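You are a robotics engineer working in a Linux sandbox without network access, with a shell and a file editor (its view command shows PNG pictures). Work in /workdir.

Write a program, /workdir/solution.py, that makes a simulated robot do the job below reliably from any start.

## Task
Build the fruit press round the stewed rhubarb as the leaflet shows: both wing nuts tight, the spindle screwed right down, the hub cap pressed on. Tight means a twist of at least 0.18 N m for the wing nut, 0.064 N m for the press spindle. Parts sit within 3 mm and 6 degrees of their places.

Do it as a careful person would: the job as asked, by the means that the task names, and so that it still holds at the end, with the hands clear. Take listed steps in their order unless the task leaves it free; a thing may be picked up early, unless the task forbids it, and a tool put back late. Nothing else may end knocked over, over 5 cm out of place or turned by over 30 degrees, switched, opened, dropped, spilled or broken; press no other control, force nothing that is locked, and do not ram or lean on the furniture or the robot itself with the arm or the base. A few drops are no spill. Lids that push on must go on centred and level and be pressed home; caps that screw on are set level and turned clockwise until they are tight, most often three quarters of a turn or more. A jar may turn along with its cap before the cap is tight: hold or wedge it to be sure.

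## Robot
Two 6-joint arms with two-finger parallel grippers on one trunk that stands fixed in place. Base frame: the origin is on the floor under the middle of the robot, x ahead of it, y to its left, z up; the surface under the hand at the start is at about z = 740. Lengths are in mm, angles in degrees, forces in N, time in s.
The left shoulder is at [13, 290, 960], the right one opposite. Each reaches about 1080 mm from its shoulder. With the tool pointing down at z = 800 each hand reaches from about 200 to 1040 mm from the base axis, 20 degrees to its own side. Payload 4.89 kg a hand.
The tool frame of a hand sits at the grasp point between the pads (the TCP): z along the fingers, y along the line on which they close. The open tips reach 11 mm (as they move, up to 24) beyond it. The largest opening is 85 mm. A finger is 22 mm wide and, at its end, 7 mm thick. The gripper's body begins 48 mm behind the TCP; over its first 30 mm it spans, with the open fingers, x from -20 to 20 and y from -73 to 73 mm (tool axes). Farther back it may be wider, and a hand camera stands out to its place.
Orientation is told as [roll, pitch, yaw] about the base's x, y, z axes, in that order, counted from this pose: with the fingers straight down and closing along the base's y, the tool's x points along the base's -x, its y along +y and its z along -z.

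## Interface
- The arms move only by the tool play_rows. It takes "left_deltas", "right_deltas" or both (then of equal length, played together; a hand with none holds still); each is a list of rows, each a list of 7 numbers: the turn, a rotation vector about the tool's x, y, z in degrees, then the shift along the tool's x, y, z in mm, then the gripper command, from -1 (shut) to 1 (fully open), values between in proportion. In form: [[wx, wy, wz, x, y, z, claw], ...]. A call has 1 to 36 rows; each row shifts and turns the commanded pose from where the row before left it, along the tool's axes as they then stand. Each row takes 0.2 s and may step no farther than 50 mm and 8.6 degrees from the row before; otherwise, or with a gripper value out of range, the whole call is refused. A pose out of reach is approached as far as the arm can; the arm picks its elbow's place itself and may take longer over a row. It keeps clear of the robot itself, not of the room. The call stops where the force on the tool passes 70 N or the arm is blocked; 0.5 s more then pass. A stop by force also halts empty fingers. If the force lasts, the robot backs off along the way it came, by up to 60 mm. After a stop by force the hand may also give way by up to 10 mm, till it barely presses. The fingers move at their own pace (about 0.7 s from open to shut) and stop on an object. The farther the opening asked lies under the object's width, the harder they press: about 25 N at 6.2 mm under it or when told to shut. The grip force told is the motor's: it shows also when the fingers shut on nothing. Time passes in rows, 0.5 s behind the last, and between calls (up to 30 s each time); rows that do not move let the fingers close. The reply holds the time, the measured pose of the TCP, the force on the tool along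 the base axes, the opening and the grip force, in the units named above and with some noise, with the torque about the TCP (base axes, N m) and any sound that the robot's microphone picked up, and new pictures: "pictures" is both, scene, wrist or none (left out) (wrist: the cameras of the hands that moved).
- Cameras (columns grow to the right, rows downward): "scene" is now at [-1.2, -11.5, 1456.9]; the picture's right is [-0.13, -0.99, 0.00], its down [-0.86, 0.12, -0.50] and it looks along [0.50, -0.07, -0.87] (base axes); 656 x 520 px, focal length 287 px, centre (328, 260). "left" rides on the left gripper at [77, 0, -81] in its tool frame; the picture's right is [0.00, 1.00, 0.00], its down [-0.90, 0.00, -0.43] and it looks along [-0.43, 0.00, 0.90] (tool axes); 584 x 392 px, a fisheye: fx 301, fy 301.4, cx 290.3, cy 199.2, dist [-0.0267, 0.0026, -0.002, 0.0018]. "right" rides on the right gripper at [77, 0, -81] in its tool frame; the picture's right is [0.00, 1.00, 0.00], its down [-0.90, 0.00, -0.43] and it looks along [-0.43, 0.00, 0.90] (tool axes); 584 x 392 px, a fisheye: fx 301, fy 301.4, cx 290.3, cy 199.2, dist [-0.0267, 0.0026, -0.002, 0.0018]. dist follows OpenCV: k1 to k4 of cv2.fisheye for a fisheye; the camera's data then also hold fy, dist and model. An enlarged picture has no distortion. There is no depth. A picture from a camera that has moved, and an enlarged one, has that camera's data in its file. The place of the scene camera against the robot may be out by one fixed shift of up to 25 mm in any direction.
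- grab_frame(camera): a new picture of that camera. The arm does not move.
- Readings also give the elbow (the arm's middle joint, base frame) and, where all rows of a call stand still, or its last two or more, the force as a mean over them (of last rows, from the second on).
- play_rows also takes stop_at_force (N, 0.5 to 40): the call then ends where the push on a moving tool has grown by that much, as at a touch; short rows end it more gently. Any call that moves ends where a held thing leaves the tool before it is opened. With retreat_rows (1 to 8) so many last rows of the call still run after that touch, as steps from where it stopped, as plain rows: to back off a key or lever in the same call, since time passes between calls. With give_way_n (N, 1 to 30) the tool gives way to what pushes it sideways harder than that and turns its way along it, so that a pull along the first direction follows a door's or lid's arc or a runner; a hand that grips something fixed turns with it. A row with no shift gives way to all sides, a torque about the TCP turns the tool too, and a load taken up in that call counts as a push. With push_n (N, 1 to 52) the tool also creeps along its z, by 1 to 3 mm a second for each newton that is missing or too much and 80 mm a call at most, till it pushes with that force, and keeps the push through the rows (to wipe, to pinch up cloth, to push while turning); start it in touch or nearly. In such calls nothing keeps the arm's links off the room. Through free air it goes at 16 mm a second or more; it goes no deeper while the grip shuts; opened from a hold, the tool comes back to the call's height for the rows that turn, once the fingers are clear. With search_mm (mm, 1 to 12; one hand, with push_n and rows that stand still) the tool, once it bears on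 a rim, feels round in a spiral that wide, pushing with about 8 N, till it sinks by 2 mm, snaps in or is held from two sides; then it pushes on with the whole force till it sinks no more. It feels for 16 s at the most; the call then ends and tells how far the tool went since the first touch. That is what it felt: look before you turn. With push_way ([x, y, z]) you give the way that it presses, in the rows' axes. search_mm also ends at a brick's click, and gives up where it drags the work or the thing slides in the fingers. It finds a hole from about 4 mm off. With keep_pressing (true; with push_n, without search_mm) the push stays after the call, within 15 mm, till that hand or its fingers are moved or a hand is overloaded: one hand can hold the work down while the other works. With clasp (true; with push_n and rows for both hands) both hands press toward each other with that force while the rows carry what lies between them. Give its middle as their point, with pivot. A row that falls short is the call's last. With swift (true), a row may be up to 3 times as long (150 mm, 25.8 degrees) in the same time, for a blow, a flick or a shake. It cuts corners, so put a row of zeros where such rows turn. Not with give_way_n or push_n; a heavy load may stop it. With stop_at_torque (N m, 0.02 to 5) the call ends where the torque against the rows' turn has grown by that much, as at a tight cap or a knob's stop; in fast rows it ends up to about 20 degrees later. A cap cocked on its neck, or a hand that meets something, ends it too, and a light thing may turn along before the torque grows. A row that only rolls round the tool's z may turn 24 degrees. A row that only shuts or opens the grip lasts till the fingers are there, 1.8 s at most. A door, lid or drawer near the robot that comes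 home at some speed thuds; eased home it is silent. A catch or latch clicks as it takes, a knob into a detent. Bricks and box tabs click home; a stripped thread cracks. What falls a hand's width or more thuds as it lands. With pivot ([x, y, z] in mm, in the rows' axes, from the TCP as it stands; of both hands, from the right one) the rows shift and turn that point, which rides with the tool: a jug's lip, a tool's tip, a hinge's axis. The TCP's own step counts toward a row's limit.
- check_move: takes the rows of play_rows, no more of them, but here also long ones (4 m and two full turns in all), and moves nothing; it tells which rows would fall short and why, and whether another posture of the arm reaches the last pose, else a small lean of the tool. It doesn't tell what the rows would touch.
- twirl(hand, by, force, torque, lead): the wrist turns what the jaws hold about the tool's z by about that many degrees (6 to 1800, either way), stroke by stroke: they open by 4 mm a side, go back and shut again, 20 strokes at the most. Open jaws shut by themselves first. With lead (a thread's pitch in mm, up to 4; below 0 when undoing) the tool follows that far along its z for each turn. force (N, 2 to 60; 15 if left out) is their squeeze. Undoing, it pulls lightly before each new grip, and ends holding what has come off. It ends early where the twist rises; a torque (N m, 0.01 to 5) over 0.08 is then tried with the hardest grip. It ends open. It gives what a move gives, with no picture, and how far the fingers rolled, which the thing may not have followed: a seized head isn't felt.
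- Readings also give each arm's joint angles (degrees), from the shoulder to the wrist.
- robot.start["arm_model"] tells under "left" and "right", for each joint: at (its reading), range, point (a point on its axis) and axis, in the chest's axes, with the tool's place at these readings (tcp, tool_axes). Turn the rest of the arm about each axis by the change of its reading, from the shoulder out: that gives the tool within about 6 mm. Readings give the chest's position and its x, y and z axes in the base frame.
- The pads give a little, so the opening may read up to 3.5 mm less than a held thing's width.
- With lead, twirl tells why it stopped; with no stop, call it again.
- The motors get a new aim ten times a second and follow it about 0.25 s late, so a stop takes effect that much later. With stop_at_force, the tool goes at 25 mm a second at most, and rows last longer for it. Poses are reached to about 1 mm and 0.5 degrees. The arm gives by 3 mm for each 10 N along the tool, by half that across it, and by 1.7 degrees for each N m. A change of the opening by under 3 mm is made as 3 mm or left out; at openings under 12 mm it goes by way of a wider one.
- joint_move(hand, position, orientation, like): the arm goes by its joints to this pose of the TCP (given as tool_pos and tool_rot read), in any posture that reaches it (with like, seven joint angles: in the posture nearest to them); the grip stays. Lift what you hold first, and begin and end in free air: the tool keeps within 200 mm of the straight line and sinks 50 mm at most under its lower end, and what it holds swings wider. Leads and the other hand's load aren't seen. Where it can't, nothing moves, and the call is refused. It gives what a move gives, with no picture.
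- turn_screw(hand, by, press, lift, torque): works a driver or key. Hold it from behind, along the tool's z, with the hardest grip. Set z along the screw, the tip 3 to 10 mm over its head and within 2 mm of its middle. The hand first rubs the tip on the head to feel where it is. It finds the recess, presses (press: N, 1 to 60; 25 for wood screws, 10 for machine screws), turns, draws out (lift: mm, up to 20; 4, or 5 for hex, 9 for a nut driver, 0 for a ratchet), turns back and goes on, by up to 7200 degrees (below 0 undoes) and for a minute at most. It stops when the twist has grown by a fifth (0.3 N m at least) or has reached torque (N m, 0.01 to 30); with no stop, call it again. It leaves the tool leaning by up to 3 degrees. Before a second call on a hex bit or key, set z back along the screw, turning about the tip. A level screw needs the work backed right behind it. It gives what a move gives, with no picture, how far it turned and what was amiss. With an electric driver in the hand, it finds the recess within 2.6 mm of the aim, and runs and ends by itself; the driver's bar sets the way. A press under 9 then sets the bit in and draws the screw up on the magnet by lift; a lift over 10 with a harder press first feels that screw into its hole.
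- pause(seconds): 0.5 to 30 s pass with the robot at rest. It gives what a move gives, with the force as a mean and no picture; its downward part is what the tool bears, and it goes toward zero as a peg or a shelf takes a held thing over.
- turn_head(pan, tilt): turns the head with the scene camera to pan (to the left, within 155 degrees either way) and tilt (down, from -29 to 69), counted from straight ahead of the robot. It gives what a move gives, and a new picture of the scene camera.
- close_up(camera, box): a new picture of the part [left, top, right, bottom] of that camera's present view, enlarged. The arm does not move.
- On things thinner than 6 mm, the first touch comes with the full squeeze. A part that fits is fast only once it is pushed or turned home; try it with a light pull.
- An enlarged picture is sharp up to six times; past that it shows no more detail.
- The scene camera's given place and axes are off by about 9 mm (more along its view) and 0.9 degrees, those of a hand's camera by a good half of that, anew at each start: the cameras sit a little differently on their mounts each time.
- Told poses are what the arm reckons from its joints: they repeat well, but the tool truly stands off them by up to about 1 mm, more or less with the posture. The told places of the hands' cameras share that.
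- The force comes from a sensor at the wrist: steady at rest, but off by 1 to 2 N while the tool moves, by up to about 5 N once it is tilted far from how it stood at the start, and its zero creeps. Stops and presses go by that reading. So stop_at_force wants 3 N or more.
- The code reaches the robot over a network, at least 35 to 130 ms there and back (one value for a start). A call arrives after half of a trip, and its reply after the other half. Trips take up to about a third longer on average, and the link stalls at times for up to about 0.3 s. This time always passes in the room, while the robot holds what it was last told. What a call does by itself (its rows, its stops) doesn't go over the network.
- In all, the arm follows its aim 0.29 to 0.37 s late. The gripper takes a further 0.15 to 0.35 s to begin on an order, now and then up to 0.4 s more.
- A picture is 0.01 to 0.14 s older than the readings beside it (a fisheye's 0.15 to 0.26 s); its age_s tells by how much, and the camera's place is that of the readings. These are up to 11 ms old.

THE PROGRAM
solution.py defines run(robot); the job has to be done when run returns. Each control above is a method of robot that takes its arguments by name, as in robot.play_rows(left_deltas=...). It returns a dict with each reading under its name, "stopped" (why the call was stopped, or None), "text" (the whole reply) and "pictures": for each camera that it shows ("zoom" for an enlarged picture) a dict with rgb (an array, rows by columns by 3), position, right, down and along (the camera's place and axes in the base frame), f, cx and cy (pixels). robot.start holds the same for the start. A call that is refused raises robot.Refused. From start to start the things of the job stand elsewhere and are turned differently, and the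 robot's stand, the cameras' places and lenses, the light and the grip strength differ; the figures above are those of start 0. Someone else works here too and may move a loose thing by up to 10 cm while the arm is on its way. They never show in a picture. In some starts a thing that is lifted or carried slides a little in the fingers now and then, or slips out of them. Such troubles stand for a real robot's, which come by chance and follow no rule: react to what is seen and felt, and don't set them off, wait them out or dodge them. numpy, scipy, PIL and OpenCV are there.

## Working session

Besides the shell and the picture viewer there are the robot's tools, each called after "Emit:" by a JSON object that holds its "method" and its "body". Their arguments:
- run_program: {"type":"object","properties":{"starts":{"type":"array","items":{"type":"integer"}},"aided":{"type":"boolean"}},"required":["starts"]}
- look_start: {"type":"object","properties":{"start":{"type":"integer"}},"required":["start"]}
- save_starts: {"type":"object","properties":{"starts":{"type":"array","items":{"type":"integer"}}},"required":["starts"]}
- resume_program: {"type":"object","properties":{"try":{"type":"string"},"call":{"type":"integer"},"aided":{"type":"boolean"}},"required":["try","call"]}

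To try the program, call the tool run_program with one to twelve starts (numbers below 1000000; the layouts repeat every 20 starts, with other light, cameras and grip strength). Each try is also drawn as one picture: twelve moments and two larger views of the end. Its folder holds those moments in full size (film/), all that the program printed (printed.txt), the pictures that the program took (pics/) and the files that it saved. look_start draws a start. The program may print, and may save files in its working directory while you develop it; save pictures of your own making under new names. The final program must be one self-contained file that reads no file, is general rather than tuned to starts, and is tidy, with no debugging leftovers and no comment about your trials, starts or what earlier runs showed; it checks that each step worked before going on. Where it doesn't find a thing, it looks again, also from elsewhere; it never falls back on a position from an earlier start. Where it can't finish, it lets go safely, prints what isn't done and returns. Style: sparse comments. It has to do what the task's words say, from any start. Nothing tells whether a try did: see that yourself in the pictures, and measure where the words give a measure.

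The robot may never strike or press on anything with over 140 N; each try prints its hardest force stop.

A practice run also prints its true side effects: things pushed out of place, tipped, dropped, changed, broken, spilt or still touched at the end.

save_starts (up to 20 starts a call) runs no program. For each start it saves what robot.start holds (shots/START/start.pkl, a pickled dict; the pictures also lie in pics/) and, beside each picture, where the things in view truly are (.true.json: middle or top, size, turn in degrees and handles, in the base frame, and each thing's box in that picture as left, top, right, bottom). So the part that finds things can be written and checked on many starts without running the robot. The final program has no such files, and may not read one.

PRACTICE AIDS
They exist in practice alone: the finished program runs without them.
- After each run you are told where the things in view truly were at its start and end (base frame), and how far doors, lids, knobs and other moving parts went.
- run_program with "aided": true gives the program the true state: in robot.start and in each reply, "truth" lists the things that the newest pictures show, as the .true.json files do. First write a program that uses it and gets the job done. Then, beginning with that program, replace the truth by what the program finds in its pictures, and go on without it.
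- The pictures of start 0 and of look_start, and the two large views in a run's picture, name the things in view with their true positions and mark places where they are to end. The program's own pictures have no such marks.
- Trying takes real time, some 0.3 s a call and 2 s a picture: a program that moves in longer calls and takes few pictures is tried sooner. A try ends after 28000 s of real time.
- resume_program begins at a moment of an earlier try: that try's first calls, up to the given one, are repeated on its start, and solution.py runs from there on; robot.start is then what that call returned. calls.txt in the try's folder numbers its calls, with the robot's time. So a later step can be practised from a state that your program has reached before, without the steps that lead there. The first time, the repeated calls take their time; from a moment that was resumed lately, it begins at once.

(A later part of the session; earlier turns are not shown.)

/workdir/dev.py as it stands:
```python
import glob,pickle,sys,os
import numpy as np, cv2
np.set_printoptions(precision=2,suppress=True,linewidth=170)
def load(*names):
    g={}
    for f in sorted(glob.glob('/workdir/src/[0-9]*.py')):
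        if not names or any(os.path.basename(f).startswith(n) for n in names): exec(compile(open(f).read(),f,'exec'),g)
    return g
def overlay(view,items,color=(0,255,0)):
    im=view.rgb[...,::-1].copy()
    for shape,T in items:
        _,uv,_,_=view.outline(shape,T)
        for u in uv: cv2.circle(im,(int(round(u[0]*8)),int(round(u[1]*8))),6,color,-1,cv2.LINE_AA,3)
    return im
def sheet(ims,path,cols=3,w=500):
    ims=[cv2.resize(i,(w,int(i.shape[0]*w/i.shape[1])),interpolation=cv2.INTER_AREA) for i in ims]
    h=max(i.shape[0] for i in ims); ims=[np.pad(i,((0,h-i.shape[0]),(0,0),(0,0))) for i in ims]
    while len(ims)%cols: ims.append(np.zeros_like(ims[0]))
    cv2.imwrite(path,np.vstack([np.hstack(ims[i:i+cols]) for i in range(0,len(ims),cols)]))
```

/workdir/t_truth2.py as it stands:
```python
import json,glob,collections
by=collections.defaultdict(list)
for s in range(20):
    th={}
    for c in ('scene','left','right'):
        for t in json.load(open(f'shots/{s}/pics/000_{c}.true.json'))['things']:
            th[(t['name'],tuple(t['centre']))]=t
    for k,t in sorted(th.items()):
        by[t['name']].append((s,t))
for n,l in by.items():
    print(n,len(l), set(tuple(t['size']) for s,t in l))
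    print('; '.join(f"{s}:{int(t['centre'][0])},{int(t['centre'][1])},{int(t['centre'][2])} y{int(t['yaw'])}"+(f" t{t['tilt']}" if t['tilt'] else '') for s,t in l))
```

```bash
cd /workdir; cat x6.py; echo ------; cat x4.py | head -120; python3 t_truth2.py | head -90
```

```text
def pic(A,box,tag):
    c=A.robot.close_up(camera=A.h,box=[float(b) for b in box])['pictures']['zoom']; SH.append(dict(c,tool=A.tool.copy(),gap=A.gap,hand=A.h,tag=tag)); return c
def zoom(A,P,size,tag):
    c=A.zoom(P,size)['pictures']['zoom']; SH.append(dict(c,tool=A.tool.copy(),gap=A.gap,hand=A.h,tag=tag)); return c
def cam(P,dist,yaw=0,tilt=0):
    R=rot('z',yaw)@rot('y',25.5-tilt)@DOWN
    return pose(np.array(P,float)-R@GAZE*dist-R@LENS,R)
def fix(A,T):
    A.aim=A.tool.copy(); A.go(T,settle=2)
def run(robot):
    global SH
    SH=[]; t0=time.time()
    L,R=XArm(robot,'left'),XArm(robot,'right')
    tr=robot.start['truth']; tr=tr['things'] if isinstance(tr,dict) else tr
    w=[t for t in tr if 'washer' in t['name']]; bx=w[0]['centre'][0]-55; by=max(t['centre'][1] for t in w)+170
    B=np.array([bx,by,749.])
    try:
        L.go(cam(B+(0,60,60),250,0,0),settle=3); zoom(L,B+(0,0,40),330,'cal')
        L.go(cam(B+(0,30,60),270,-70,20),settle=3); zoom(L,B+(0,0,60),330,'cal')
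        L.go(cam(B+(0,30,60),270,60,10),settle=3); zoom(L,B+(0,0,60),330,'cal')
        L.go(cam(B+(100,290,0),340,0,0),settle=3); pic(L,(94,0,486,392),'survey')
        L.go(tool_at((380,480,1050),20))
        R.go(cam(B+(170,-290,0),300),settle=3); pic(R,(94,0,486,392),'survey')
        R.go(cam(B+(0,-290,0),300),settle=3); pic(R,(94,0,486,392),'survey')
        R.go(cam(B+(-20,-40,0),330),settle=3); pic(R,(94,0,486,392),'survey')
        R.go(cam(B+(0,-30,60),270,70,20),settle=3); zoom(R,B+(0,0,60),330,'cal')
        R.go(cam(B+(0,-30,60),270,-60,10),settle=3); zoom(R,B+(0,0,60),330,'cal')
        log('survey',time.time()-t0)
        nuts=[t for t in tr if 'nut' in t['name'] and 85<t['tilt']<95 and np.hypot(t['centre'][0]-60,t['centre'][1]+420)>300]
        for k,t in enumerate(nuts):
            c=np.array(t['centre'],float); ground=749 if c[2]>752 else 740
            R.over(cam(c,170,0,0),z=1020 if k==0 else 900,settle=3)
            t=truth(robot,'right','nut',c); c=np.array(t['centre'],float)
            v=View(zoom(R,c,80,'nut'),R.tool,np.eye(4))
            R.go(cam(c,170,0,35),settle=3); v2=View(zoom(R,c,80,'nut'),R.tool,np.eye(4))
            best=[]
            for rest in NUT.rests[1:]:
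                sc=0
                for vv in (v,v2):
                    T=search(vv,NUT.shape,[NUT.resting(rot('z',t['yaw']+a)@rest,c[:2],ground) for a in (0,180)],grid(8,.5),.4)[0][1]
                    T,s=fit([vv],NUT.shape,T,np.array([3,3,3,2,2,3.])); sc+=s
                best.append((sc,T))
            log([round(b[0],2) for b in best]); N=max(best,key=lambda b:b[0])[1]
            N=shifted(N,c-apply(N,(0,0,11))); slope=np.degrees(np.arcsin(N[2,0]))
            variant=(int(bx/50+by/50+c[0])+k)%3; roll=(0,8,15)[variant]*np.sign(slope)
            x=unit(N[:3,2]*[1,1,0]); z=-UP; y=np.cross(z,x); side=np.sign(y@N[:3,0])
            Rt=np.c_[x,y,z]; Rt=swing(y,y*np.cos(np.radians(roll))+UP*side*np.sin(np.radians(roll)))@Rt
            tip=apply(N,(0,0,17)); tip[2]=ground+28*np.sin(np.radians(abs(roll)))+1
            T=pose(tip,Rt)@pose((0,0,-tips(42)))
            if abs(solve_arm('right',T[None])[0][0,5])>165 : log('skip'); continue
            H=shifted(T,(0,0,40)); mid=tool_at(R.aim[:3,3],yaw_of(H@pose(R=DOWN))/2)
            R.go(mid,H,opening=50,settle=4)
            t2=truth(robot,'right','nut',c)
            if np.linalg.norm(np.array(t2['centre'])-c)>2: log('moved'); R.go(shifted(mid,(0,0,30))); continue
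            fix(R,shifted(T,(0,0,6))); log('VARIANT roll',roll,'slope',slope)
            R.rel((0,0,-12),stop_at_force=3,step=3,tag='touch'); zoom(R,apply(R.tool,(0,0,22)),70,'touch')
            R.grip(44); zoom(R,apply(R.tool,(0,0,22)),70,'44')
            R.grip(39); zoom(R,apply(R.tool,(0,0,22)),70,'39')
            R.rel((0,0,15),settle=2,tag='lifted'); zoom(R,apply(R.tool,(0,0,22)),70,'lift')
            if R.gap>40: R.grip(0); zoom(R,apply(R.tool,(0,0,22)),70,'hard')
            R.rel((0,0,-14),stop_at_force=3,step=4); R.grip(52); R.go(H,shifted(mid,(0,0,30)))
    except Exception as e:
        import traceback; log(traceback.format_exc())
    log('wall',time.time()-t0,'sim',R.r['time'],time.time())
    pickle.dump(SH,open('shots.pkl','wb'))
------
def run(robot):
    global SCENE
    SCENE=robot.grab_frame(camera='scene')['pictures']['scene']
    R=XArm(robot,'right')
    B=np.array([440.,-60,749])
    def fix(T):
        R.aim=R.tool.copy(); R.go(T,settle=2,tag='fix')
    def do(name,P,Q,G,w,up=12,op=16,z=990):
        R.over(shifted(P@G,(0,0,25)),opening=w+op,z=min(z,R.aim[2,3]),settle=2); R.aim=R.tool.copy()
        R.go(P@G,tag='at '+name,step=15)
        R.grip(0)
        R.over(shifted(Q@G,(0,0,up)),z=z,tag='over',settle=2); fix(shifted(Q@G,(0,0,up-3)))
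        R.rel((0,0,-up-3),stop_at_force=15,tag='down',step=5)
        R.grip(w+8); R.rel((0,0,60),tag='up',settle=1)
    R.over(tool_at((600,-60,900),90),z=1000,opening=70)
    for z in (900,870,840,815):
        R.go(tool_at((600,-60,z),90),settle=2,tag='hover')
        t=truth(robot,'right','beam',(600,-60))
    do('beam',flat(*t['centre'][:2],749,t['yaw']+180),flat(440,-60,898.5,90),tool_at((0,0,4+23),0),34,up=42)
    do('washer',flat(495,-290,757,0),flat(440,40,918.5,0),tool_at((0,0,-1.5+24),0),24,up=20)
    do('washer',flat(495,-230,757,0),flat(440,-160,918.5,0),tool_at((0,0,-1.5+24),0),24,up=20)
    scene(robot,B+(0,0,150),270)
    t=dict(centre=[505,-364,757],yaw=-44)
    N=pose(t['centre'],rot('z',t['yaw'])@rot('x',90))@pose((0,0,-11))
    tip=apply(N,(0,0,20)); tip[2]=749+11*np.sin(np.radians(8))
    T=tool_at(tip,t['yaw']+90,-8)@pose((0,0,-tips(42)))
    R.over(shifted(T,(0,0,30)),opening=50,settle=2); fix(shifted(T,(0,0,6)))
    R.rel((0,0,-12),stop_at_force=3,step=3,tag='touch')
    R.grip(0); R.rel((0,0,50),settle=3,tag='lifted'); R.held(70)
    grip=inv(T)@N
    P=tool_at((0,0,0),-45,64); low=apply(P@grip,[(0,8.5,0),(0,-8.5,0)])
    P=shifted(P,np.r_[np.array([430,-320])-low.mean(0)[:2],749-low[:,2].min()])
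    R.over(shifted(P,(0,0,10)),z=850,tag='over',settle=2)
    R.rel((0,0,-14),stop_at_force=4,tag='down',step=4); R.held(70)
    R.grip(56); R.go(R.aim@pose((0,0,-40)),shifted(R.aim@pose((0,0,-40)),(0,0,60)),tool_at((430,-320,870),-45,20),settle=3)
    t=truth(robot,'right','nut',(430,-320))
    if t['tilt']: return
    y=wrap(t['yaw']+90,180)
    T=tool_at((*t['centre'][:2],749+8+tips(42)),y)
    R.go(shifted(T,(0,0,25)),opening=54,settle=2); fix(T); R.grip(0)
    T=tool_at((440,-160,930.5+8+tips(42)),90)
    R.over(shifted(T,(0,0,12)),z=1000,tag='over',settle=2); fix(shifted(T,(0,0,6)))
    R.rel((0,0,-20),stop_at_force=6,tag='down',step=3); R.held(70)
    for k in range(4):
        R.rows([[0,0,15,0,0,0,-1]]*3,push_n=5,stop_at_torque=0.15); R.show('turn')
    R.held(70)
cross beam 20 {(236.0, 34.0, 20.0)}
0:500,-60,759 y-90; 1:600,-60,759 y-90; 2:500,-10,759 y-90; 3:800,-60,759 y-90; 4:550,-60,759 y-90; 5:616,-44,759 y106; 6:650,40,759 y-90; 7:504,17,759 y-111; 8:600,-10,759 y-90; 9:500,-110,759 y-90; 10:550,-10,759 y-90; 11:500,-10,759 y-90; 12:500,-110,759 y-90; 13:597,19,759 y98; 14:550,-110,759 y-90; 15:509,-38,759 y89; 16:500,-60,759 y-90; 17:650,-60,759 y-90; 18:600,-10,759 y-90; 19:550,-60,759 y-90
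half-round board 40 {(92.0, 45.0, 31.0)}
0:305,299,764 y0; 0:503,315,764 y-82; 1:388,302,764 y137; 1:603,314,764 y-177; 2:305,348,764 y0; 2:529,346,764 y-93; 3:605,299,764 y0; 3:711,316,764 y-108; 4:335,302,764 y-83; 4:521,323,764 y-2; 5:493,312,764 y93; 5:592,318,764 y-72; 6:455,398,764 y0; 6:585,398,764 y0; 7:382,362,764 y-142; 7:493,335,764 y118; 8:408,363,764 y-146; 8:621,337,764 y-22; 9:305,249,764 y0; 9:538,222,764 y-171; 10:344,346,764 y-24; 10:556,359,764 y20; 11:286,367,764 y-81; 11:435,348,764 y0; 12:313,257,764 y-171; 12:454,261,764 y35; 13:405,349,764 y0; 13:569,342,764 y38; 14:355,249,764 y0; 14:485,249,764 y0; 15:468,357,764 y-102; 15:577,344,764 y-19; 16:295,297,764 y-9; 16:495,288,764 y75; 17:455,299,764 y0; 17:599,315,764 y125; 18:407,366,764 y-121; 18:560,360,764 y-32; 19:355,298,764 y0; 19:556,279,764 y145
hand wheel 20 {(89.0, 89.0, 24.0)}
0:485,-340,759 y-90; 1:585,-340,759 y-90; 2:485,-290,759 y-90; 3:811,-338,759 y-7; 4:535,-340,759 y-90; 5:585,-340,759 y-90; 6:635,-240,759 y-90; 7:514,-311,759 y-161; 8:585,-290,759 y-90; 9:485,-390,759 y-90; 10:535,-290,759 y-90; 11:485,-290,759 y-90; 12:485,-390,759 y-90; 13:585,-290,759 y-90; 14:535,-390,759 y-90; 15:535,-290,759 y-90; 16:485,-340,759 y-90; 17:427,-495,755 y-89 t8; 18:608,-284,759 y-168; 19:523,-338,759 y165
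juice pan 20 {(148.0, 148.0, 24.0)}
0:315,165,761 y-90; 1:415,165,761 y-90; 2:300,209,761 y-173; 3:615,165,761 y-90; 4:365,165,761 y-90; 5:426,161,761 y100; 6:438,267,761 y-168; 7:303,216,761 y-172; 8:415,215,761 y-90; 9:315,115,761 y-90; 10:365,215,761 y-90; 11:315,215,761 y-90; 12:315,115,761 y-90; 13:382,209,761 y-85; 14:365,115,761 y-90; 15:335,232,761 y-177; 16:315,165,761 y-90; 17:465,165,761 y-90; 18:389,210,761 y169; 19:365,165,761 y-90
press basket 20 {(112.0, 109.0, 75.0)}
0:491,153,786 y-136; 1:580,165,786 y-90; 2:480,215,786 y-90; 3:780,165,786 y-90; 4:530,165,786 y-90; 5:580,165,786 y-90; 6:630,265,786 y-90; 7:480,215,786 y-90; 8:563,184,786 y-85; 9:480,115,786 y-90; 10:530,215,786 y-90; 11:480,215,786 y-90; 12:472,129,786 y-12; 13:580,215,786 y-90; 14:544,125,786 y20; 15:561,179,786 y-180; 16:480,165,786 y-90; 17:630,165,786 y-90; 18:583,197,786 y95; 19:530,165,786 y-90
press spindle 20 {(30.0, 30.0, 96.0)}
0:452,-212,763 y49 t78; 1:557,-263,764 y94 t90; 2:490,-190,797 y-90; 3:750,-236,764 y57 t90; 4:534,-205,764 y-156 t90; 5:553,-224,764 y68 t90; 6:677,-150,764 y-32 t90; 7:482,-233,764 y-16 t90; 8:590,-190,797 y-90; 9:490,-290,797 y-90; 10:492,-179,764 y67 t90; 11:450,-205,764 y115 t90; 12:490,-290,797 y-90; 13:542,-206,764 y65 t90; 14:495,-307,764 y161 t90; 15:558,-103,764 y-105 t90; 16:452,-249,764 y100 t90; 17:650,-278,764 y26 t90; 18:600,-149,764 y7 t90; 19:566,-212,764 y68 t90
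pressing block 40 {(20.0, 80.0, 20.0)}
0:226,-369,759 y177; 0:375,-501,755 y-51 t8; 1:369,-453,759 y172; 1:409,-294,759 y-103; 2:227,9,759 y3; 2:326,-281,759 y178; 3:528,-226,759 y101; 3:538,-328,759 y-67; 4:352,-243,759 y-48; 4:439,-492,750 y96 t90; 5:347,-233,759 y135; 5:358,-441,759 y4; 6:396,-152,759 y-91; 6:457,-225,759 y-144; 7:271,-419,759 y-90; 7:319,-232,759 y109; 8:399,-311,759 y82; 8:458,-432,757 y174 t10; 9:244,-276,759 y-59; 9:307,-390,759 y12; 10:309,-396,759 y167; 10:346,-314,759 y102; 11:221,-444,750 y-85 t90; 11:222,-176,759 y74; 12:241,-546,750 y83; 12:370,-554,755 y-36 t7; 13:326,-215,759 y-116; 13:600,-445,750 y80; 14:284,-276,759 y104; 14:386,-472,759 y103; 15:277,-183,759 y35; 15:292,-283,759 y-65; 16:224,-71,759 y175; 16:295,-290,759 y-90; 17:373,-236,759 y-29; 17:562,-500,750 y-103; 18:395,-240,759 y-90; 18:429,-181,759 y97; 19:297,-489,750 y75; 19:339,-272,759 y-178
pressure pad 20 {(58.0, 58.0, 14.0)}
0:254,-248,756 y121; 1:411,-366,756 y-88; 2:367,-451,747 y0; 3:797,-502,747 y-65; 4:335,-357,756 y-90; 5:378,-329,756 y94; 6:413,-401,747 y126; 7:226,-256,756 y-155; 8:395,-413,756 y-18; 9:338,-550,747 y-71; 10:549,-393,756 y-47; 11:396,-432,753 y-25 t13; 12:285,-407,756 y-90; 13:414,-439,752 y34 t11; 14:335,-407,756 y-90; 15:493,-450,747 y145; 16:236,-454,756 y37; 17:381,-327,756 y114; 18:321,-372,756 y117; 19:289,-390,756 y-179
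spacer collar 40 {(22.0, 21.0, 24.0)}
0:242,-468,761 y-32; 0:295,-430,761 y123; 1:455,-425,761 y-94; 1:541,-423,761 y47; 2:224,-323,761 y-37; 2:240,-373,761 y-123; 3:555,-493,752 y82; 3:614,-363,761 y-160; 4:293,-493,750 y3 t90; 4:353,-420,761 y118; 5:403,-497,750 y170 t90; 5:575,-450,761 y157; 6:380,-316,761 y-29; 6:637,-404,752 y168; 7:201,-138,750 y-90 t90; 7:357,-347,761 y92; 8:320,-447,750 y-3 t90; 8:353,-178,761 y-48; 9:227,-483,761 y172; 9:417,-461,761 y167; 10:320,-224,761 y-55; 10:365,-445,750 y2 t90; 11:234,-386,761 y-122; 11:328,-409,761 y-115; 12:298,-463,761 y-118; 12:519,-548,752 y-94; 13:333,-339,761 y58; 13:480,-309,761 y-69; 14:278,-413,761 y154; 14:299,-498,761 y136; 15:301,-379,761 y95; 15:490,-181,761 y-179; 16:326,-366,761 y72; 16:489,-490,750 y-3 t90; 17:465,-284,761 y-163; 17:641,-380,761 y98; 18:353,-451,752 y105; 18:470,-451,752 y19; 19:371,-457,761 y59; 19:495,-425,761 y3
thick washer 40 {(24.0, 23.0, 3.0)}
0:395,-290,758 y-90; 0:395,-230,758 y-90; 1:495,-290,758 y-90; 1:495,-230,758 y-90; 2:395,-240,758 y-90; 2:395,-180,758 y-90; 3:695,-290,758 y-90; 3:695,-230,758 y-90; 4:445,-290,758 y-90; 4:445,-230,758 y-90; 5:495,-290,758 y-90; 5:495,-230,758 y-90; 6:545,-190,758 y-90; 6:545,-130,758 y-90; 7:395,-240,758 y-90; 7:395,-180,758 y-90; 8:495,-240,758 y-90; 8:495,-180,758 y-90; 9:395,-340,758 y-90; 9:395,-280,758 y-90; 10:445,-240,758 y-90; 10:445,-180,758 y-90; 11:395,-240,758 y-90; 11:395,-180,758 y-90; 12:395,-340,758 y-90; 12:395,-280,758 y-90; 13:495,-240,758 y-90; 13:495,-180,758 y-90; 14:445,-340,758 y-90; 14:445,-280,758 y-90; 15:445,-240,758 y-90; 15:445,-180,758 y-90; 16:395,-290,758 y-90; 16:395,-230,758 y-90; 17:545,-290,758 y-90; 17:545,-230,758 y-90; 18:495,-240,758 y-90; 18:495,-180,758 y-90; 19:445,-290,758 y-90; 19:445,-230,758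 y-90
wing nut 40 {(42.0, 17.0, 22.0)}
0:361,-373,757 y-136 t90; 0:400,-425,760 y-90; 1:452,-485,748 y21 t123; 1:507,-366,757 y-44 t90; 2:279,-248,757 y-12 t90; 2:292,-431,748 y78 t91; 3:621,-433,757 y-80 t90; 3:625,-284,757 y-127 t90; 4:474,-415,757 y162 t90; 4:516,-491,748 y-163 t90; 5:456,-346,757 y146 t90; 5:478,-443,757 y-155 t90; 6:533,-397,748 y-114 t90; 6:543,-277,757 y2 t90; 7:341,-444,748 y-90 t90; 7:409,-323,757 y-42 t90; 8:486,-290,757 y8 t90; 8:550,-443,748 y-109 t90; 9:370,-405,760 y-90; 9:461,-547,748 y85 t90; 10:417,-425,748 y155 t88; 10:445,-297,757 y-157 t90; 11:289,-414,757 y-74 t90; 11:393,-301,757 y83 t90; 12:356,-474,757 y-13 t90; 12:375,-398,757 y56 t90; 13:387,-327,757 y125 t90; 13:493,-365,757 y-107 t90; 14:381,-533,749 y18 t131; 14:442,-414,757 y59 t90; 15:412,-261,757 y-91 t90; 15:463,-363,757 y-121 t90; 16:369,-492,748 y-173 t90; 16:400,-393,757 y18 t90; 17:508,-339,757 y-76 t90; 17:591,-316,757 y87 t90; 18:455,-284,757 y42 t90; 18:527,-402,757 y-31 t90; 19:431,-382,757 y-153 t90; 19:452,-485,748 y32 t90
```

View /workdir/start0/pics/000_scene.png

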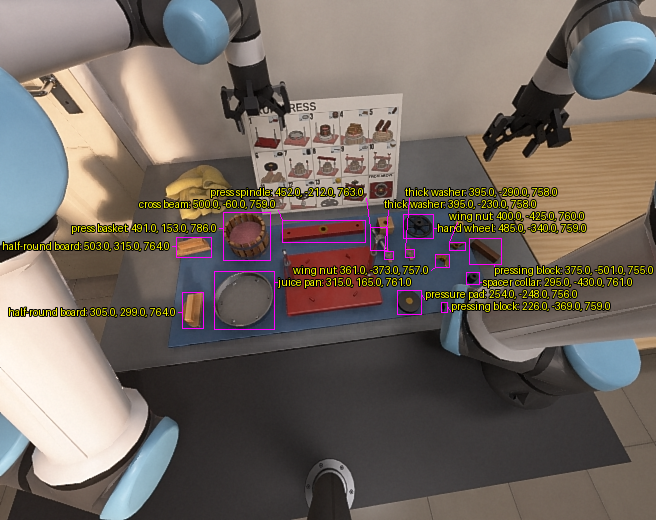

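```bash
cd /workdir; cat t_body.py; echo ----; cat t_env.py | head -40; python3 - <<'E'
import pickle
c=pickle.load(open('runs/008_start0/checks.pkl','rb')); print(type(c),len(c)); print(c[0]); 
import collections,re
print(collections.Counter(re.sub(r'[\d.]+','#',x[-1])[:200] for x in c).most_common(12))
E
```

```text
from dev import *
globals().update(load('10','15'))
import re
for s in (0,4,9):
  st=pickle.load(open(f'shots/{s}/start.pkl','rb'))
  for h in SIDE:
    T=pose(st[h+'_tool_pos'],Rotation.from_euler('xyz',st[h+'_tool_rot'],degrees=True).as_matrix()@DOWN)
    q,p=solve_arm(h,T[None]); print(q[0],st[h+'_joint angles'],p['elbow'][0],st[h+'_elbow'],np.abs(tool_turn(h,q[0])-T[:3,:3]).max())
c=pickle.load(open('runs/008_start0/checks.pkl','rb'))
good=[];bad=[]
for p1,p,R,t in c:
    if t.startswith('every'): good.append(pose(p,R))
    m=re.match(r"right hand would fall short: row 2 \(row 2: the arm would meet the robot's body; short by ([\d.]+) mm",t)
    if m: bad.append(pose(p+unit(p1-p)*float(m[1]),R))
good,bad=np.array(good),np.array(bad)
def feats(T):
    q,P=solve_arm('right',T); B=arm_base('right')
    mov={'cam':T[:,:3,:3]@np.array([80,0,-92.])+T[:,:3,3],'tcp':T[:,:3,3],'body':T[:,:3,3]-100*T[:,:3,2],'fl':T[:,:3,3]-170*T[:,:3,2],'wrist':P['wrist'],'knuckle':P['knuckle'],'fe':P['forearm_end']}
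    F={}
    for k,m in mov.items():
        F[k+'-upper']=segment_distance(m,P['shoulder'],P['upper_elbow'])
        F[k+'-col']=segment_distance(m,B+[0,0,30],B-[0,0,400])
        if k in('cam','tcp','body','fl'): F[k+'-fore']=segment_distance(m,P['elbow'],P['forearm_end'])
    F['bend']=180-q[:,2]
    return F,q
G,_=feats(good); Bd,q=feats(bad)
left=np.ones(len(bad),bool)
for k in G:
    lo=min(np.nanmin(G[k]),np.nanpercentile(Bd[k],2)); print(k,'min good %.0f'%np.nanmin(G[k]),'bad pct',np.nanpercentile(Bd[k],[1,10,30,50,90]).round())
for it in range(5):
    best=max(((left&(Bd[k]<np.nanmin(G[k])+12)).sum(),k) for k in G); k=best[1]; left&=~(Bd[k]<np.nanmin(G[k])+12); print(best,np.nanmin(G[k]),left.sum())
for i in np.where(left)[0][:12]: print(bad[i][:3,3],bad[i][:3,2],q[i])
print('=====')
left=Bd['bend']>23
_,P=solve_arm('right',bad); _,PG=solve_arm('right',good)
for i in np.where(left)[0]: print(bad[i][:3,3].round(),bad[i][:3,2].round(1),q[i].round(),'W',P['wrist'][i].round(),[int(Bd[k][i]) for k in('wrist-upper','knuckle-upper','fl-upper','cam-upper','tcp-upper','cam-fore')])
g=good[good[:,1,3]>-200]; print(np.sort(np.hypot(g[:,0,3],g[:,1,3]))[:10])
----
from t_cal import *
M0=pickle.load(open('M0.pkl','rb'))
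for h in M: M[h][:]=M0[h]
def ortho(v,z,x0,x1,y0,y1,s=1):
    X,Y=np.meshgrid(np.arange(x1,x0,-1/s),np.arange(y1,y0,-1/s),indexing='ij')
    uv=v.project(np.dstack([X,Y,X*0+z])); return v.sample(uv,v.rgb)[...,::-1].copy()
sc=View(st['pictures']['scene'],np.eye(4),np.eye(4))
f=V['fingers'][0]
a=ortho(sc,740,50,900,-750,600,.55); b=ortho(f,740,50,900,-750,600,.55)
for im in (a,b):
    for x in range(100,900,100): cv2.line(im,(0,int((900-x)*.55)),(2000,int((900-x)*.55)),(0,255,0),1); cv2.putText(im,str(x),(0,int((900-x)*.55)),0,.4,(0,255,255))
    for y in range(-700,600,100): cv2.line(im,(int((600-y)*.55),0),(int((600-y)*.55),2000),(0,255,0),1); cv2.putText(im,str(y),(int((600-y)*.55),12),0,.4,(0,255,255))
cv2.imwrite('pics/a.png',np.hstack([a,b]))
def ray(v,u):
    d=np.r_[(np.array(u)-v.centre)/v.f,1]; return v.eye,v.frame[:3,:3]@d
v=V['base'][0]; col=v.image[:80,int(v.centre[0])].mean(1); print(col[::3].round())
for z in (740,770,797):
    e,d=ray(v,(v.centre[0],np.argmax(np.diff(col)))); p1=e+d*(z-e[2])/d[2]
    s1=View(pickle.load(open('shots/1/start.pkl','rb'))['pictures']['scene'],np.eye(4),np.eye(4))
    e,d=ray(s1,(328,353)); print(z,p1,e+d*(z-e[2])/d[2])
# leaflet corners: scene px and fisheye view
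for u in [(243,108),(402,94),(396,203),(262,214)]:
    e,d=ray(sc,u); print([ (e+d*(z-e[2])/d[2]).round() for z in (740,900,940,980)])
<class 'list'> 900
(array([ 375.35675557, -179.24602456,  767.96850386]), array([ 216.38765409, -300.60839425,  767.96850386]), array([[-0.83764612,  0.5462133 ,  0.        ],
       [ 0.5462133 ,  0.83764612,  0.        ],
       [ 0.        ,  0.        , -1.        ]]), "right hand would fall short: row 2 (row 2: the arm would meet the robot's body; short by 78.0 mm and 0.0 degrees; another posture of the arm reaches the last pose)")
[('every row is in reach', 383), ("right hand would fall short: row # (row #: the arm would meet the robot's body; short by # mm and # degrees; no clear posture reaches the last pose from here)", 81), ("right hand would fall short: row # (row #: the arm would meet the robot's body; short by # mm and # degrees; no clear posture reaches the last pose from here; it does with the tool turned by [-#, #, #", 75), ("right hand would fall short: row # (row #: the arm would meet the robot's body; short by # mm and # degrees; another posture of the arm reaches the last pose)", 72), ("right hand would fall short: row # (row #: the arm would meet the robot's body; short by # mm and # degrees; no clear posture reaches the last pose from here; it does with the tool turned by [-#, -#, ", 60), ("right hand would fall short: row #, # (row #: the arm would meet the robot's body; short by # mm and # degrees; no clear posture reaches the last pose from here)", 60), ("right hand would fall short: row # (row #: the arm would meet the robot's body; short by # mm and # degrees; no clear posture reaches the last pose from here; it does with the tool turned by [-#, #, -", 51), ("right hand would fall short: row # (row #: the arm would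 meet the robot's body; short by # mm and # degrees; no clear posture reaches the last pose from here; it does with the tool turned by [#, #, #]", 46), ("right hand would fall short: row # (row #: the arm would meet the robot's body; short by # mm and # degrees; no clear posture reaches the last pose from here; it does with the tool turned by [#, #, -#", 22), ('right hand would fall short: row #, # (row #: joint # at its end (# is at the shoulder); short by # mm and # degrees; another posture of the arm reaches the last pose)', 19), ('right hand would fall short: row #, # (row #: joint # at its end (# is at the shoulder); short by # mm and # degrees; no clear posture reaches the last pose from here; it does with the tool turned by ', 16), ("right hand would fall short: row # (row #: the arm would meet the robot's body; short by # mm and # degrees; no clear posture reaches the last pose from here; it does with the tool turned by [#, -#, #", 6)]
```

```bash
cd /workdir; ls runs; ls runs/012_start1 runs/012_start1/pics | head -40; cat x5.py | head -70; tail -50 runs/012_start1/log.txt | cut -c1-260
```

```text
002_start0
003_start0
004_start0
005_start0
006_start0
007_start0
008_start0
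009_start1
010_start1
011_start1
012_start1
013_start1
014_start22
014_start23
014_start24
014_start25
014_start26
014_start27
014_start28
014_start30
014_start31
014_start32
014_start33
014_start35
runs/012_start1:
calls.txt
film
film.png
log.txt
pics
printed.txt
solution.py

runs/012_start1/pics:
112_scene.json
112_scene.png
115_right.json
115_right.png
117_right.json
117_right.png
120_right.json
120_right.png
122_right.json
122_right.png
151_zoom.json
151_zoom.png
158_zoom.json
158_zoom.png
161_zoom.json
161_zoom.png
165_right.json
165_right.png
173_zoom.json
173_zoom.png
178_zoom.json
178_zoom.png
def run(robot):
    global SCENE
    SCENE=robot.grab_frame(camera='scene')['pictures']['scene']
    R=XArm(robot,'right'); R.opening=0
    def fix(T):
        R.aim=R.tool.copy(); R.go(T,settle=2,tag='fix')
    for k in range(4):
        R.read(robot.twirl(hand='right',by=900,lead=1.25,torque=0.3,force=20)); R.show('twirl'); log(R.r['text'][-400:])
        t=truth(robot,'right','nut',(440,-160))
        if 'twist' in R.r['text'] and t['centre'][2]<934: break
    R.held(70)
    R.aim=R.tool.copy(); R.rel((0,0,50),opening=54)
    # spindle by its stub
    S=pose((558,-263,764),rot('z',115)@rot('y',90))@pose((0,0,-48))
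    G=pose(apply(S,(0,0,84)),rot('z',115+180)@rot('y',-35)@DOWN)@pose((0,0,-15))
    R.over(shifted(G,(0,0,40)),z=1010,opening=22,settle=2); R.zoom((558,-263,764),130); fix(shifted(G,(0,0,20)))
    R.go(G,stop_at_force=8,tag='at spindle'); R.grip(0); R.rel((0,0,70),settle=2,tag='lifted'); R.held(150)
    grip=inv(G)@S
    P=tool_at((0,0,0),-40,55); P=shifted(P,np.array([590,-240,749])-(P@grip)[:3,3]); log(tilt_of(P@grip),solve_arm('right',P[None])[0])
    R.go(shifted(R.aim,(0,0,40)),shifted(P,(0,0,60)),settle=2); fix(shifted(P,(0,0,38))); R.held(200)
    R.rel((0,0,-44),stop_at_force=8,tag='down',step=5); R.grip(22)
    R.go(R.aim@pose((0,0,-50)),tool_at((590,-240,900),0),settle=2,opening=46)
    t=truth(robot,'right','spindle',(590,-240)); R.zoom((590,-240,800),100); scene(robot,(590,-240,800),160)
    c=np.array(t['centre'],float)
    T=tool_at(c+(0,0,1+tips(30)),0)
    fix(shifted(T,(0,0,30))); R.go(T,stop_at_force=8,tag='at knurl'); R.grip(0)
    T=tool_at((440.5,-60,919+49+tips(30)),0)
    R.over(shifted(T,(0,0,15)),z=1060,settle=2); fix(shifted(T,(0,0,5))); R.held(120)
    R.rel((0,0,-45),stop_at_force=8,tag='down',step=5); R.held(120); scene(robot,(440,-60,930),200)
    for k in range(4):
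        R.rows([[0,0,15,0,0,0,-1]]*3,push_n=5,stop_at_torque=0.15); R.show('turn')
    for k in range(6):
        R.read(robot.twirl(hand='right',by=720,lead=3,torque=0.11,force=20)); R.show('twirl'); log(R.r['text'][-400:])
        t=truth(robot,'right','spindle',(440,-60))
        if t['centre'][2]<936.5: break
    scene(robot,(440,-60,930),200)
hover      162.4 [600.9, -60.2, 900.1] [0.0, 0.3, 89.7] err [ 0.9 -0.2  0.1] F [-0.3, -0.4, 0.2] T [0.05, -0.05, 0.01] gap 70.1 0.1  
truth {'name': 'cross beam', 'centre': [600.0, -60.0, 759.0], 'size': [236.0, 34.0, 20.0], 'yaw': -90.0, 'tilt': 0, 'foot_top_z': [749.0, 769.0]}
hover      163.8 [601.0, -60.3, 870.6] [0.0, 0.3, 89.7] err [ 1.  -0.3  0.6] F [-0.2, -0.4, 0.0] T [0.04, -0.02, 0.03] gap 70.1 0.0  
truth {'name': 'cross beam', 'centre': [600.0, -60.0, 759.0], 'size': [236.0, 34.0, 20.0], 'yaw': -90.0, 'tilt': 0, 'foot_top_z': [749.0, 769.0]}
hover      165.2 [600.6, -60.6, 840.3] [0.0, 0.3, 89.7] err [ 0.6 -0.6  0.3] F [-0.1, -0.3, 0.5] T [0.03, -0.01, 0.02] gap 70.1 0.2  
truth {'name': 'cross beam', 'centre': [600.0, -60.0, 759.0], 'size': [236.0, 34.0, 20.0], 'yaw': -90.0, 'tilt': 0, 'foot_top_z': [749.0, 769.0]}
hover      166.6 [600.7, -60.9, 815.1] [0.0, 0.3, 89.7] err [ 0.7 -0.9  0.1] F [-0.2, -0.2, 0.4] T [0.04, -0.04, 0.02] gap 70.1 0.1  
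truth {'name': 'cross beam', 'centre': [626.0, -11.0, 759.0], 'size': [236.0, 34.0, 20.0], 'yaw': -91.0, 'tilt': 0, 'foot_top_z': [749.0, 769.0]}
at beam    170.2 [626.5, -10.9, 776.2] [-0.1, -0.2, 89.2] err [0.5 0.1 0.2] F [-0.1, 0.1, 0.5] T [-0.03, -0.02, 0.01] gap 49.9 0.1  
grip       171.7 [626.5, -10.9, 776.3] [-0.1, -0.2, 89.2] err [0.5 0.1 0.3] F [-1.0, 0.1, 0.8] T [-0.02, -0.08, -0.01] gap 33.9 24.8  
over       175.1 [439.6, -61.0, 967.3] [0.1, -0.3, 90.0] err [-0.4 -1.  -0.2] F [-0.2, 0.4, -4.0] T [-0.06, -0.05, 0.02] gap 33.9 24.9  
fix        176.4 [440.8, -59.9, 965.0] [0.1, 0.2, 90.0] err [0.8 0.1 0.5] F [-0.5, -0.2, -3.8] T [0.03, -0.08, 0.03] gap 33.9 25.1  
down       179.1 [441.4, -59.7, 926.1] [0.1, 0.2, 90.0] err [1.4 0.3 6.6] F [-0.3, -0.3, -1.9] T [0.1, -0.08, -0.02] gap 33.9 24.8 STOP 
grip       180.4 [441.4, -59.7, 926.1] [0.1, 0.2, 90.0] err [1.4 0.3 0. ] F [-0.5, -0.2, 0.6] T [0.02, -0.09, 0.03] gap 41.9 0.0  
up         181.7 [441.3, -59.4, 985.9] [0.1, 0.1, 90.0] err [ 1.3  0.6 -0.2] F [-0.3, -0.1, -0.1] T [0.02, -0.05, -0.02] gap 41.9 0.1  
at washer  187.4 [494.8, -290.1, 779.7] [-0.1, -0.2, 0.0] err [-0.2 -0.1  0.2] F [0.0, -0.1, 0.0] T [0.01, -0.02, 0.02] gap 41.6 0.1  
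grip       189.5 [494.8, -290.2, 779.7] [-0.1, -0.2, 0.0] err [-0.2 -0.2  0.2] F [-0.2, -0.1, 0.5] T [0.02, -0.03, 0.03] gap 24.0 24.7  
over       193.2 [438.6, 40.3, 959.9] [0.0, -0.3, 0.0] err [-1.4  0.3 -1.1] F [0.4, -0.2, 0.4] T [0.04, 0.04, 0.02] gap 24.0 24.8  
fix        194.5 [440.6, 40.2, 958.2] [0.1, 0.2, 0.0] err [0.6 0.2 0.2] F [-0.1, 0.7, 0.0] T [-0.1, -0.03, 0.01] gap 24.0 25.1  
down       196.4 [440.1, 40.0, 943.6] [0.0, 0.2, 0.0] err [0.1 0.  8.6] F [-0.3, 0.1, 1.3] T [0.0, -0.07, 0.02] gap 24.0 24.8 STOP 
grip       197.7 [440.1, 40.0, 943.6] [0.0, 0.2, 0.0] err [0.1 0.  0. ] F [-0.3, 0.1, 0.1] T [-0.01, -0.06, 0.02] gap 32.0 0.1  
up         199.0 [440.0, 40.0, 1003.4] [0.1, 0.2, 0.0] err [ 0.   0.  -0.2] F [-0.3, 0.0, -0.3] T [-0.01, -0.05, 0.0] gap 32.0 0.1  
at washer  204.0 [495.0, -230.0, 779.5] [-0.1, -0.2, 0.0] err [0. 0. 0.] F [-0.3, 0.0, 0.2] T [0.0, -0.05, 0.02] gap 40.0 0.1  
grip       205.3 [495.0, -230.0, 779.6] [-0.1, -0.2, 0.0] err [0.  0.  0.1] F [0.0, -0.3, 0.1] T [0.05, -0.01, 0.03] gap 24.0 24.9  
over       208.1 [439.5, -160.4, 961.1] [0.0, -0.3, 0.0] err [-0.5 -0.4  0.1] F [0.2, -0.4, 0.4] T [0.06, 0.01, 0.02] gap 24.0 24.5  
fix        209.4 [439.6, -159.5, 957.9] [-0.1, -0.2, 0.0] err [-0.4  0.5 -0.1] F [-0.3, -0.5, 0.2] T [0.06, -0.05, 0.03] gap 24.0 25.1  
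down       211.2 [439.5, -159.4, 943.5] [-0.1, -0.2, 0.0] err [-0.5  0.6  8.5] F [0.2, 0.0, 1.6] T [-0.01, 0.0, 0.02] gap 24.0 24.7 STOP 
grip       212.5 [439.4, -159.4, 943.4] [-0.1, -0.2, 0.0] err [-0.6  0.6 -0.1] F [0.0, 0.0, 0.2] T [-0.01, 0.0, 0.02] gap 32.0 0.1  
up         213.8 [439.2, -159.5, 1003.6] [-0.1, -0.2, 0.0] err [-0.8  0.5  0.1] F [-0.2, 0.0, -0.5] T [-0.01, -0.03, 0.0] gap 32.0 0.0  
fix        219.1 [496.1, -372.2, 779.3] [-0.2, -8.0, 45.9] err [-0.5  0.5  0.6] F [0.2, -0.3, 0.0] T [0.04, 0.02, 0.03] gap 49.9 0.0  
touch      220.6 [496.3, -372.3, 771.9] [-0.1, -8.0, 45.9] err [-0.3  0.4  5.2] F [0.2, -0.5, 1.0] T [0.03, 0.02, 0.03] gap 49.9 0.1 STOP 
grip       221.8 [496.0, -372.4, 774.8] [-0.1, -7.9, 45.9] err [-0.6  0.3  2.9] F [-0.4, -1.0, 0.3] T [0.09, -0.02, 0.02] gap 4.0 20.8 STOP ['stops so far: 1, the hardest at 70 N', 'stopped in row 1 (right hand): the force on the tool passed its limit at 70 N 
lifted     223.6 [496.0, -372.2, 824.3] [-0.1, -7.9, 45.9] err [-0.6  0.5  2.4] F [0.4, -0.6, -0.8] T [0.09, 0.06, 0.02] gap 4.0 21.1  ['stops so far: 1, the hardest at 70 N']
over       228.2 [435.3, -324.7, 791.4] [0.3, 63.8, -44.8] err [-0.2  0.8  2.9] F [-1.0, -0.7, 0.4] T [-0.11, -0.04, -0.21] gap 4.0 21.5  ['stops so far: 1, the hardest at 70 N']
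down       229.4 [435.1, -324.7, 786.3] [0.3, 63.8, -44.8] err [-0.4  0.8 11.8] F [-0.6, -0.9, 0.2] T [-0.07, -0.02, -0.19] gap 4.0 21.3 STOP ['stops so far: 1, the hardest at 70 N']
grip       231.0 [435.0, -324.7, 786.3] [0.3, 63.9, -44.8] err [-0.5  0.8  0. ] F [-0.9, -0.7, 0.5] T [-0.08, -0.03, -0.2] gap 56.3 0.0  ['stops so far: 1, the hardest at 70 N']
truth {'name': 'wing nut', 'centre': [434.0, -324.0, 760.0], 'size': [42.0, 17.0, 22.0], 'yaw': -45.0, 'tilt': 0, 'foot_top_z': [749.0, 771.0]}
fix        239.0 [434.1, -324.0, 779.4] [-0.1, -0.1, 44.9] err [0.1 0.  0. ] F [-0.3, -0.1, -0.2] T [0.01, -0.04, 0.02] gap 53.6 0.0  ['stops so far: 1, the hardest at 70 N']
grip       240.3 [434.1, -324.1, 779.5] [-0.1, -0.1, 44.9] err [ 0.1 -0.1  0.1] F [-0.4, -0.1, 0.0] T [0.01, -0.06, 0.01] gap 41.9 24.3  ['stops so far: 1, the hardest at 70 N']
over       243.8 [439.5, -160.1, 972.7] [-0.2, 0.2, 89.9] err [-0.5 -0.1 -0.2] F [-0.5, 0.1, -0.1] T [-0.01, -0.08, 0.02] gap 41.9 24.9  ['stops so far: 1, the hardest at 70 N']
fix        245.2 [440.0, -160.4, 967.1] [-0.1, -0.2, 90.2] err [ 0.  -0.4  0.2] F [0.2, 0.0, -0.1] T [0.01, 0.02, 0.01] gap 41.9 24.9  ['stops so far: 1, the hardest at 70 N']
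down       246.7 [440.4, -160.4, 960.4] [-0.1, -0.2, 90.2] err [ 0.4 -0.4 13.5] F [-0.3, 0.0, 0.0] T [-0.03, -0.01, 0.01] gap 41.9 24.3 STOP ['stops so far: 1, the hardest at 70 N']
turn       248.1 [440.2, -160.3, 960.1] [0.0, -0.3, 45.1] err [ 0.2 -0.3 -0.3] F [-1.4, 0.1, 4.7] T [-0.09, 0.03, 0.05] gap 41.9 24.7  ['stops so far: 1, the hardest at 70 N']
turn       249.4 [440.0, -160.0, 959.9] [0.1, -0.1, 0.2] err [ 0.   0.  -0.5] F [-0.7, -0.2, 3.1] T [0.01, -0.01, 0.03] gap 41.9 24.1  ['stops so far: 1, the hardest at 70 N']
turn       250.7 [440.4, -159.7, 959.9] [0.3, 0.2, -44.7] err [ 0.4  0.3 -0.5] F [-1.0, 2.9, 5.5] T [0.03, -0.03, 0.05] gap 41.9 25.2  ['stops so far: 1, the hardest at 70 N']
turn       252.0 [440.6, -159.6, 959.6] [0.1, 0.5, -89.8] err [ 0.6  0.4 -0.8] F [-0.9, 2.5, 5.0] T [0.04, -0.02, 0.04] gap 41.9 24.7  ['stops so far: 1, the hardest at 70 N']
```

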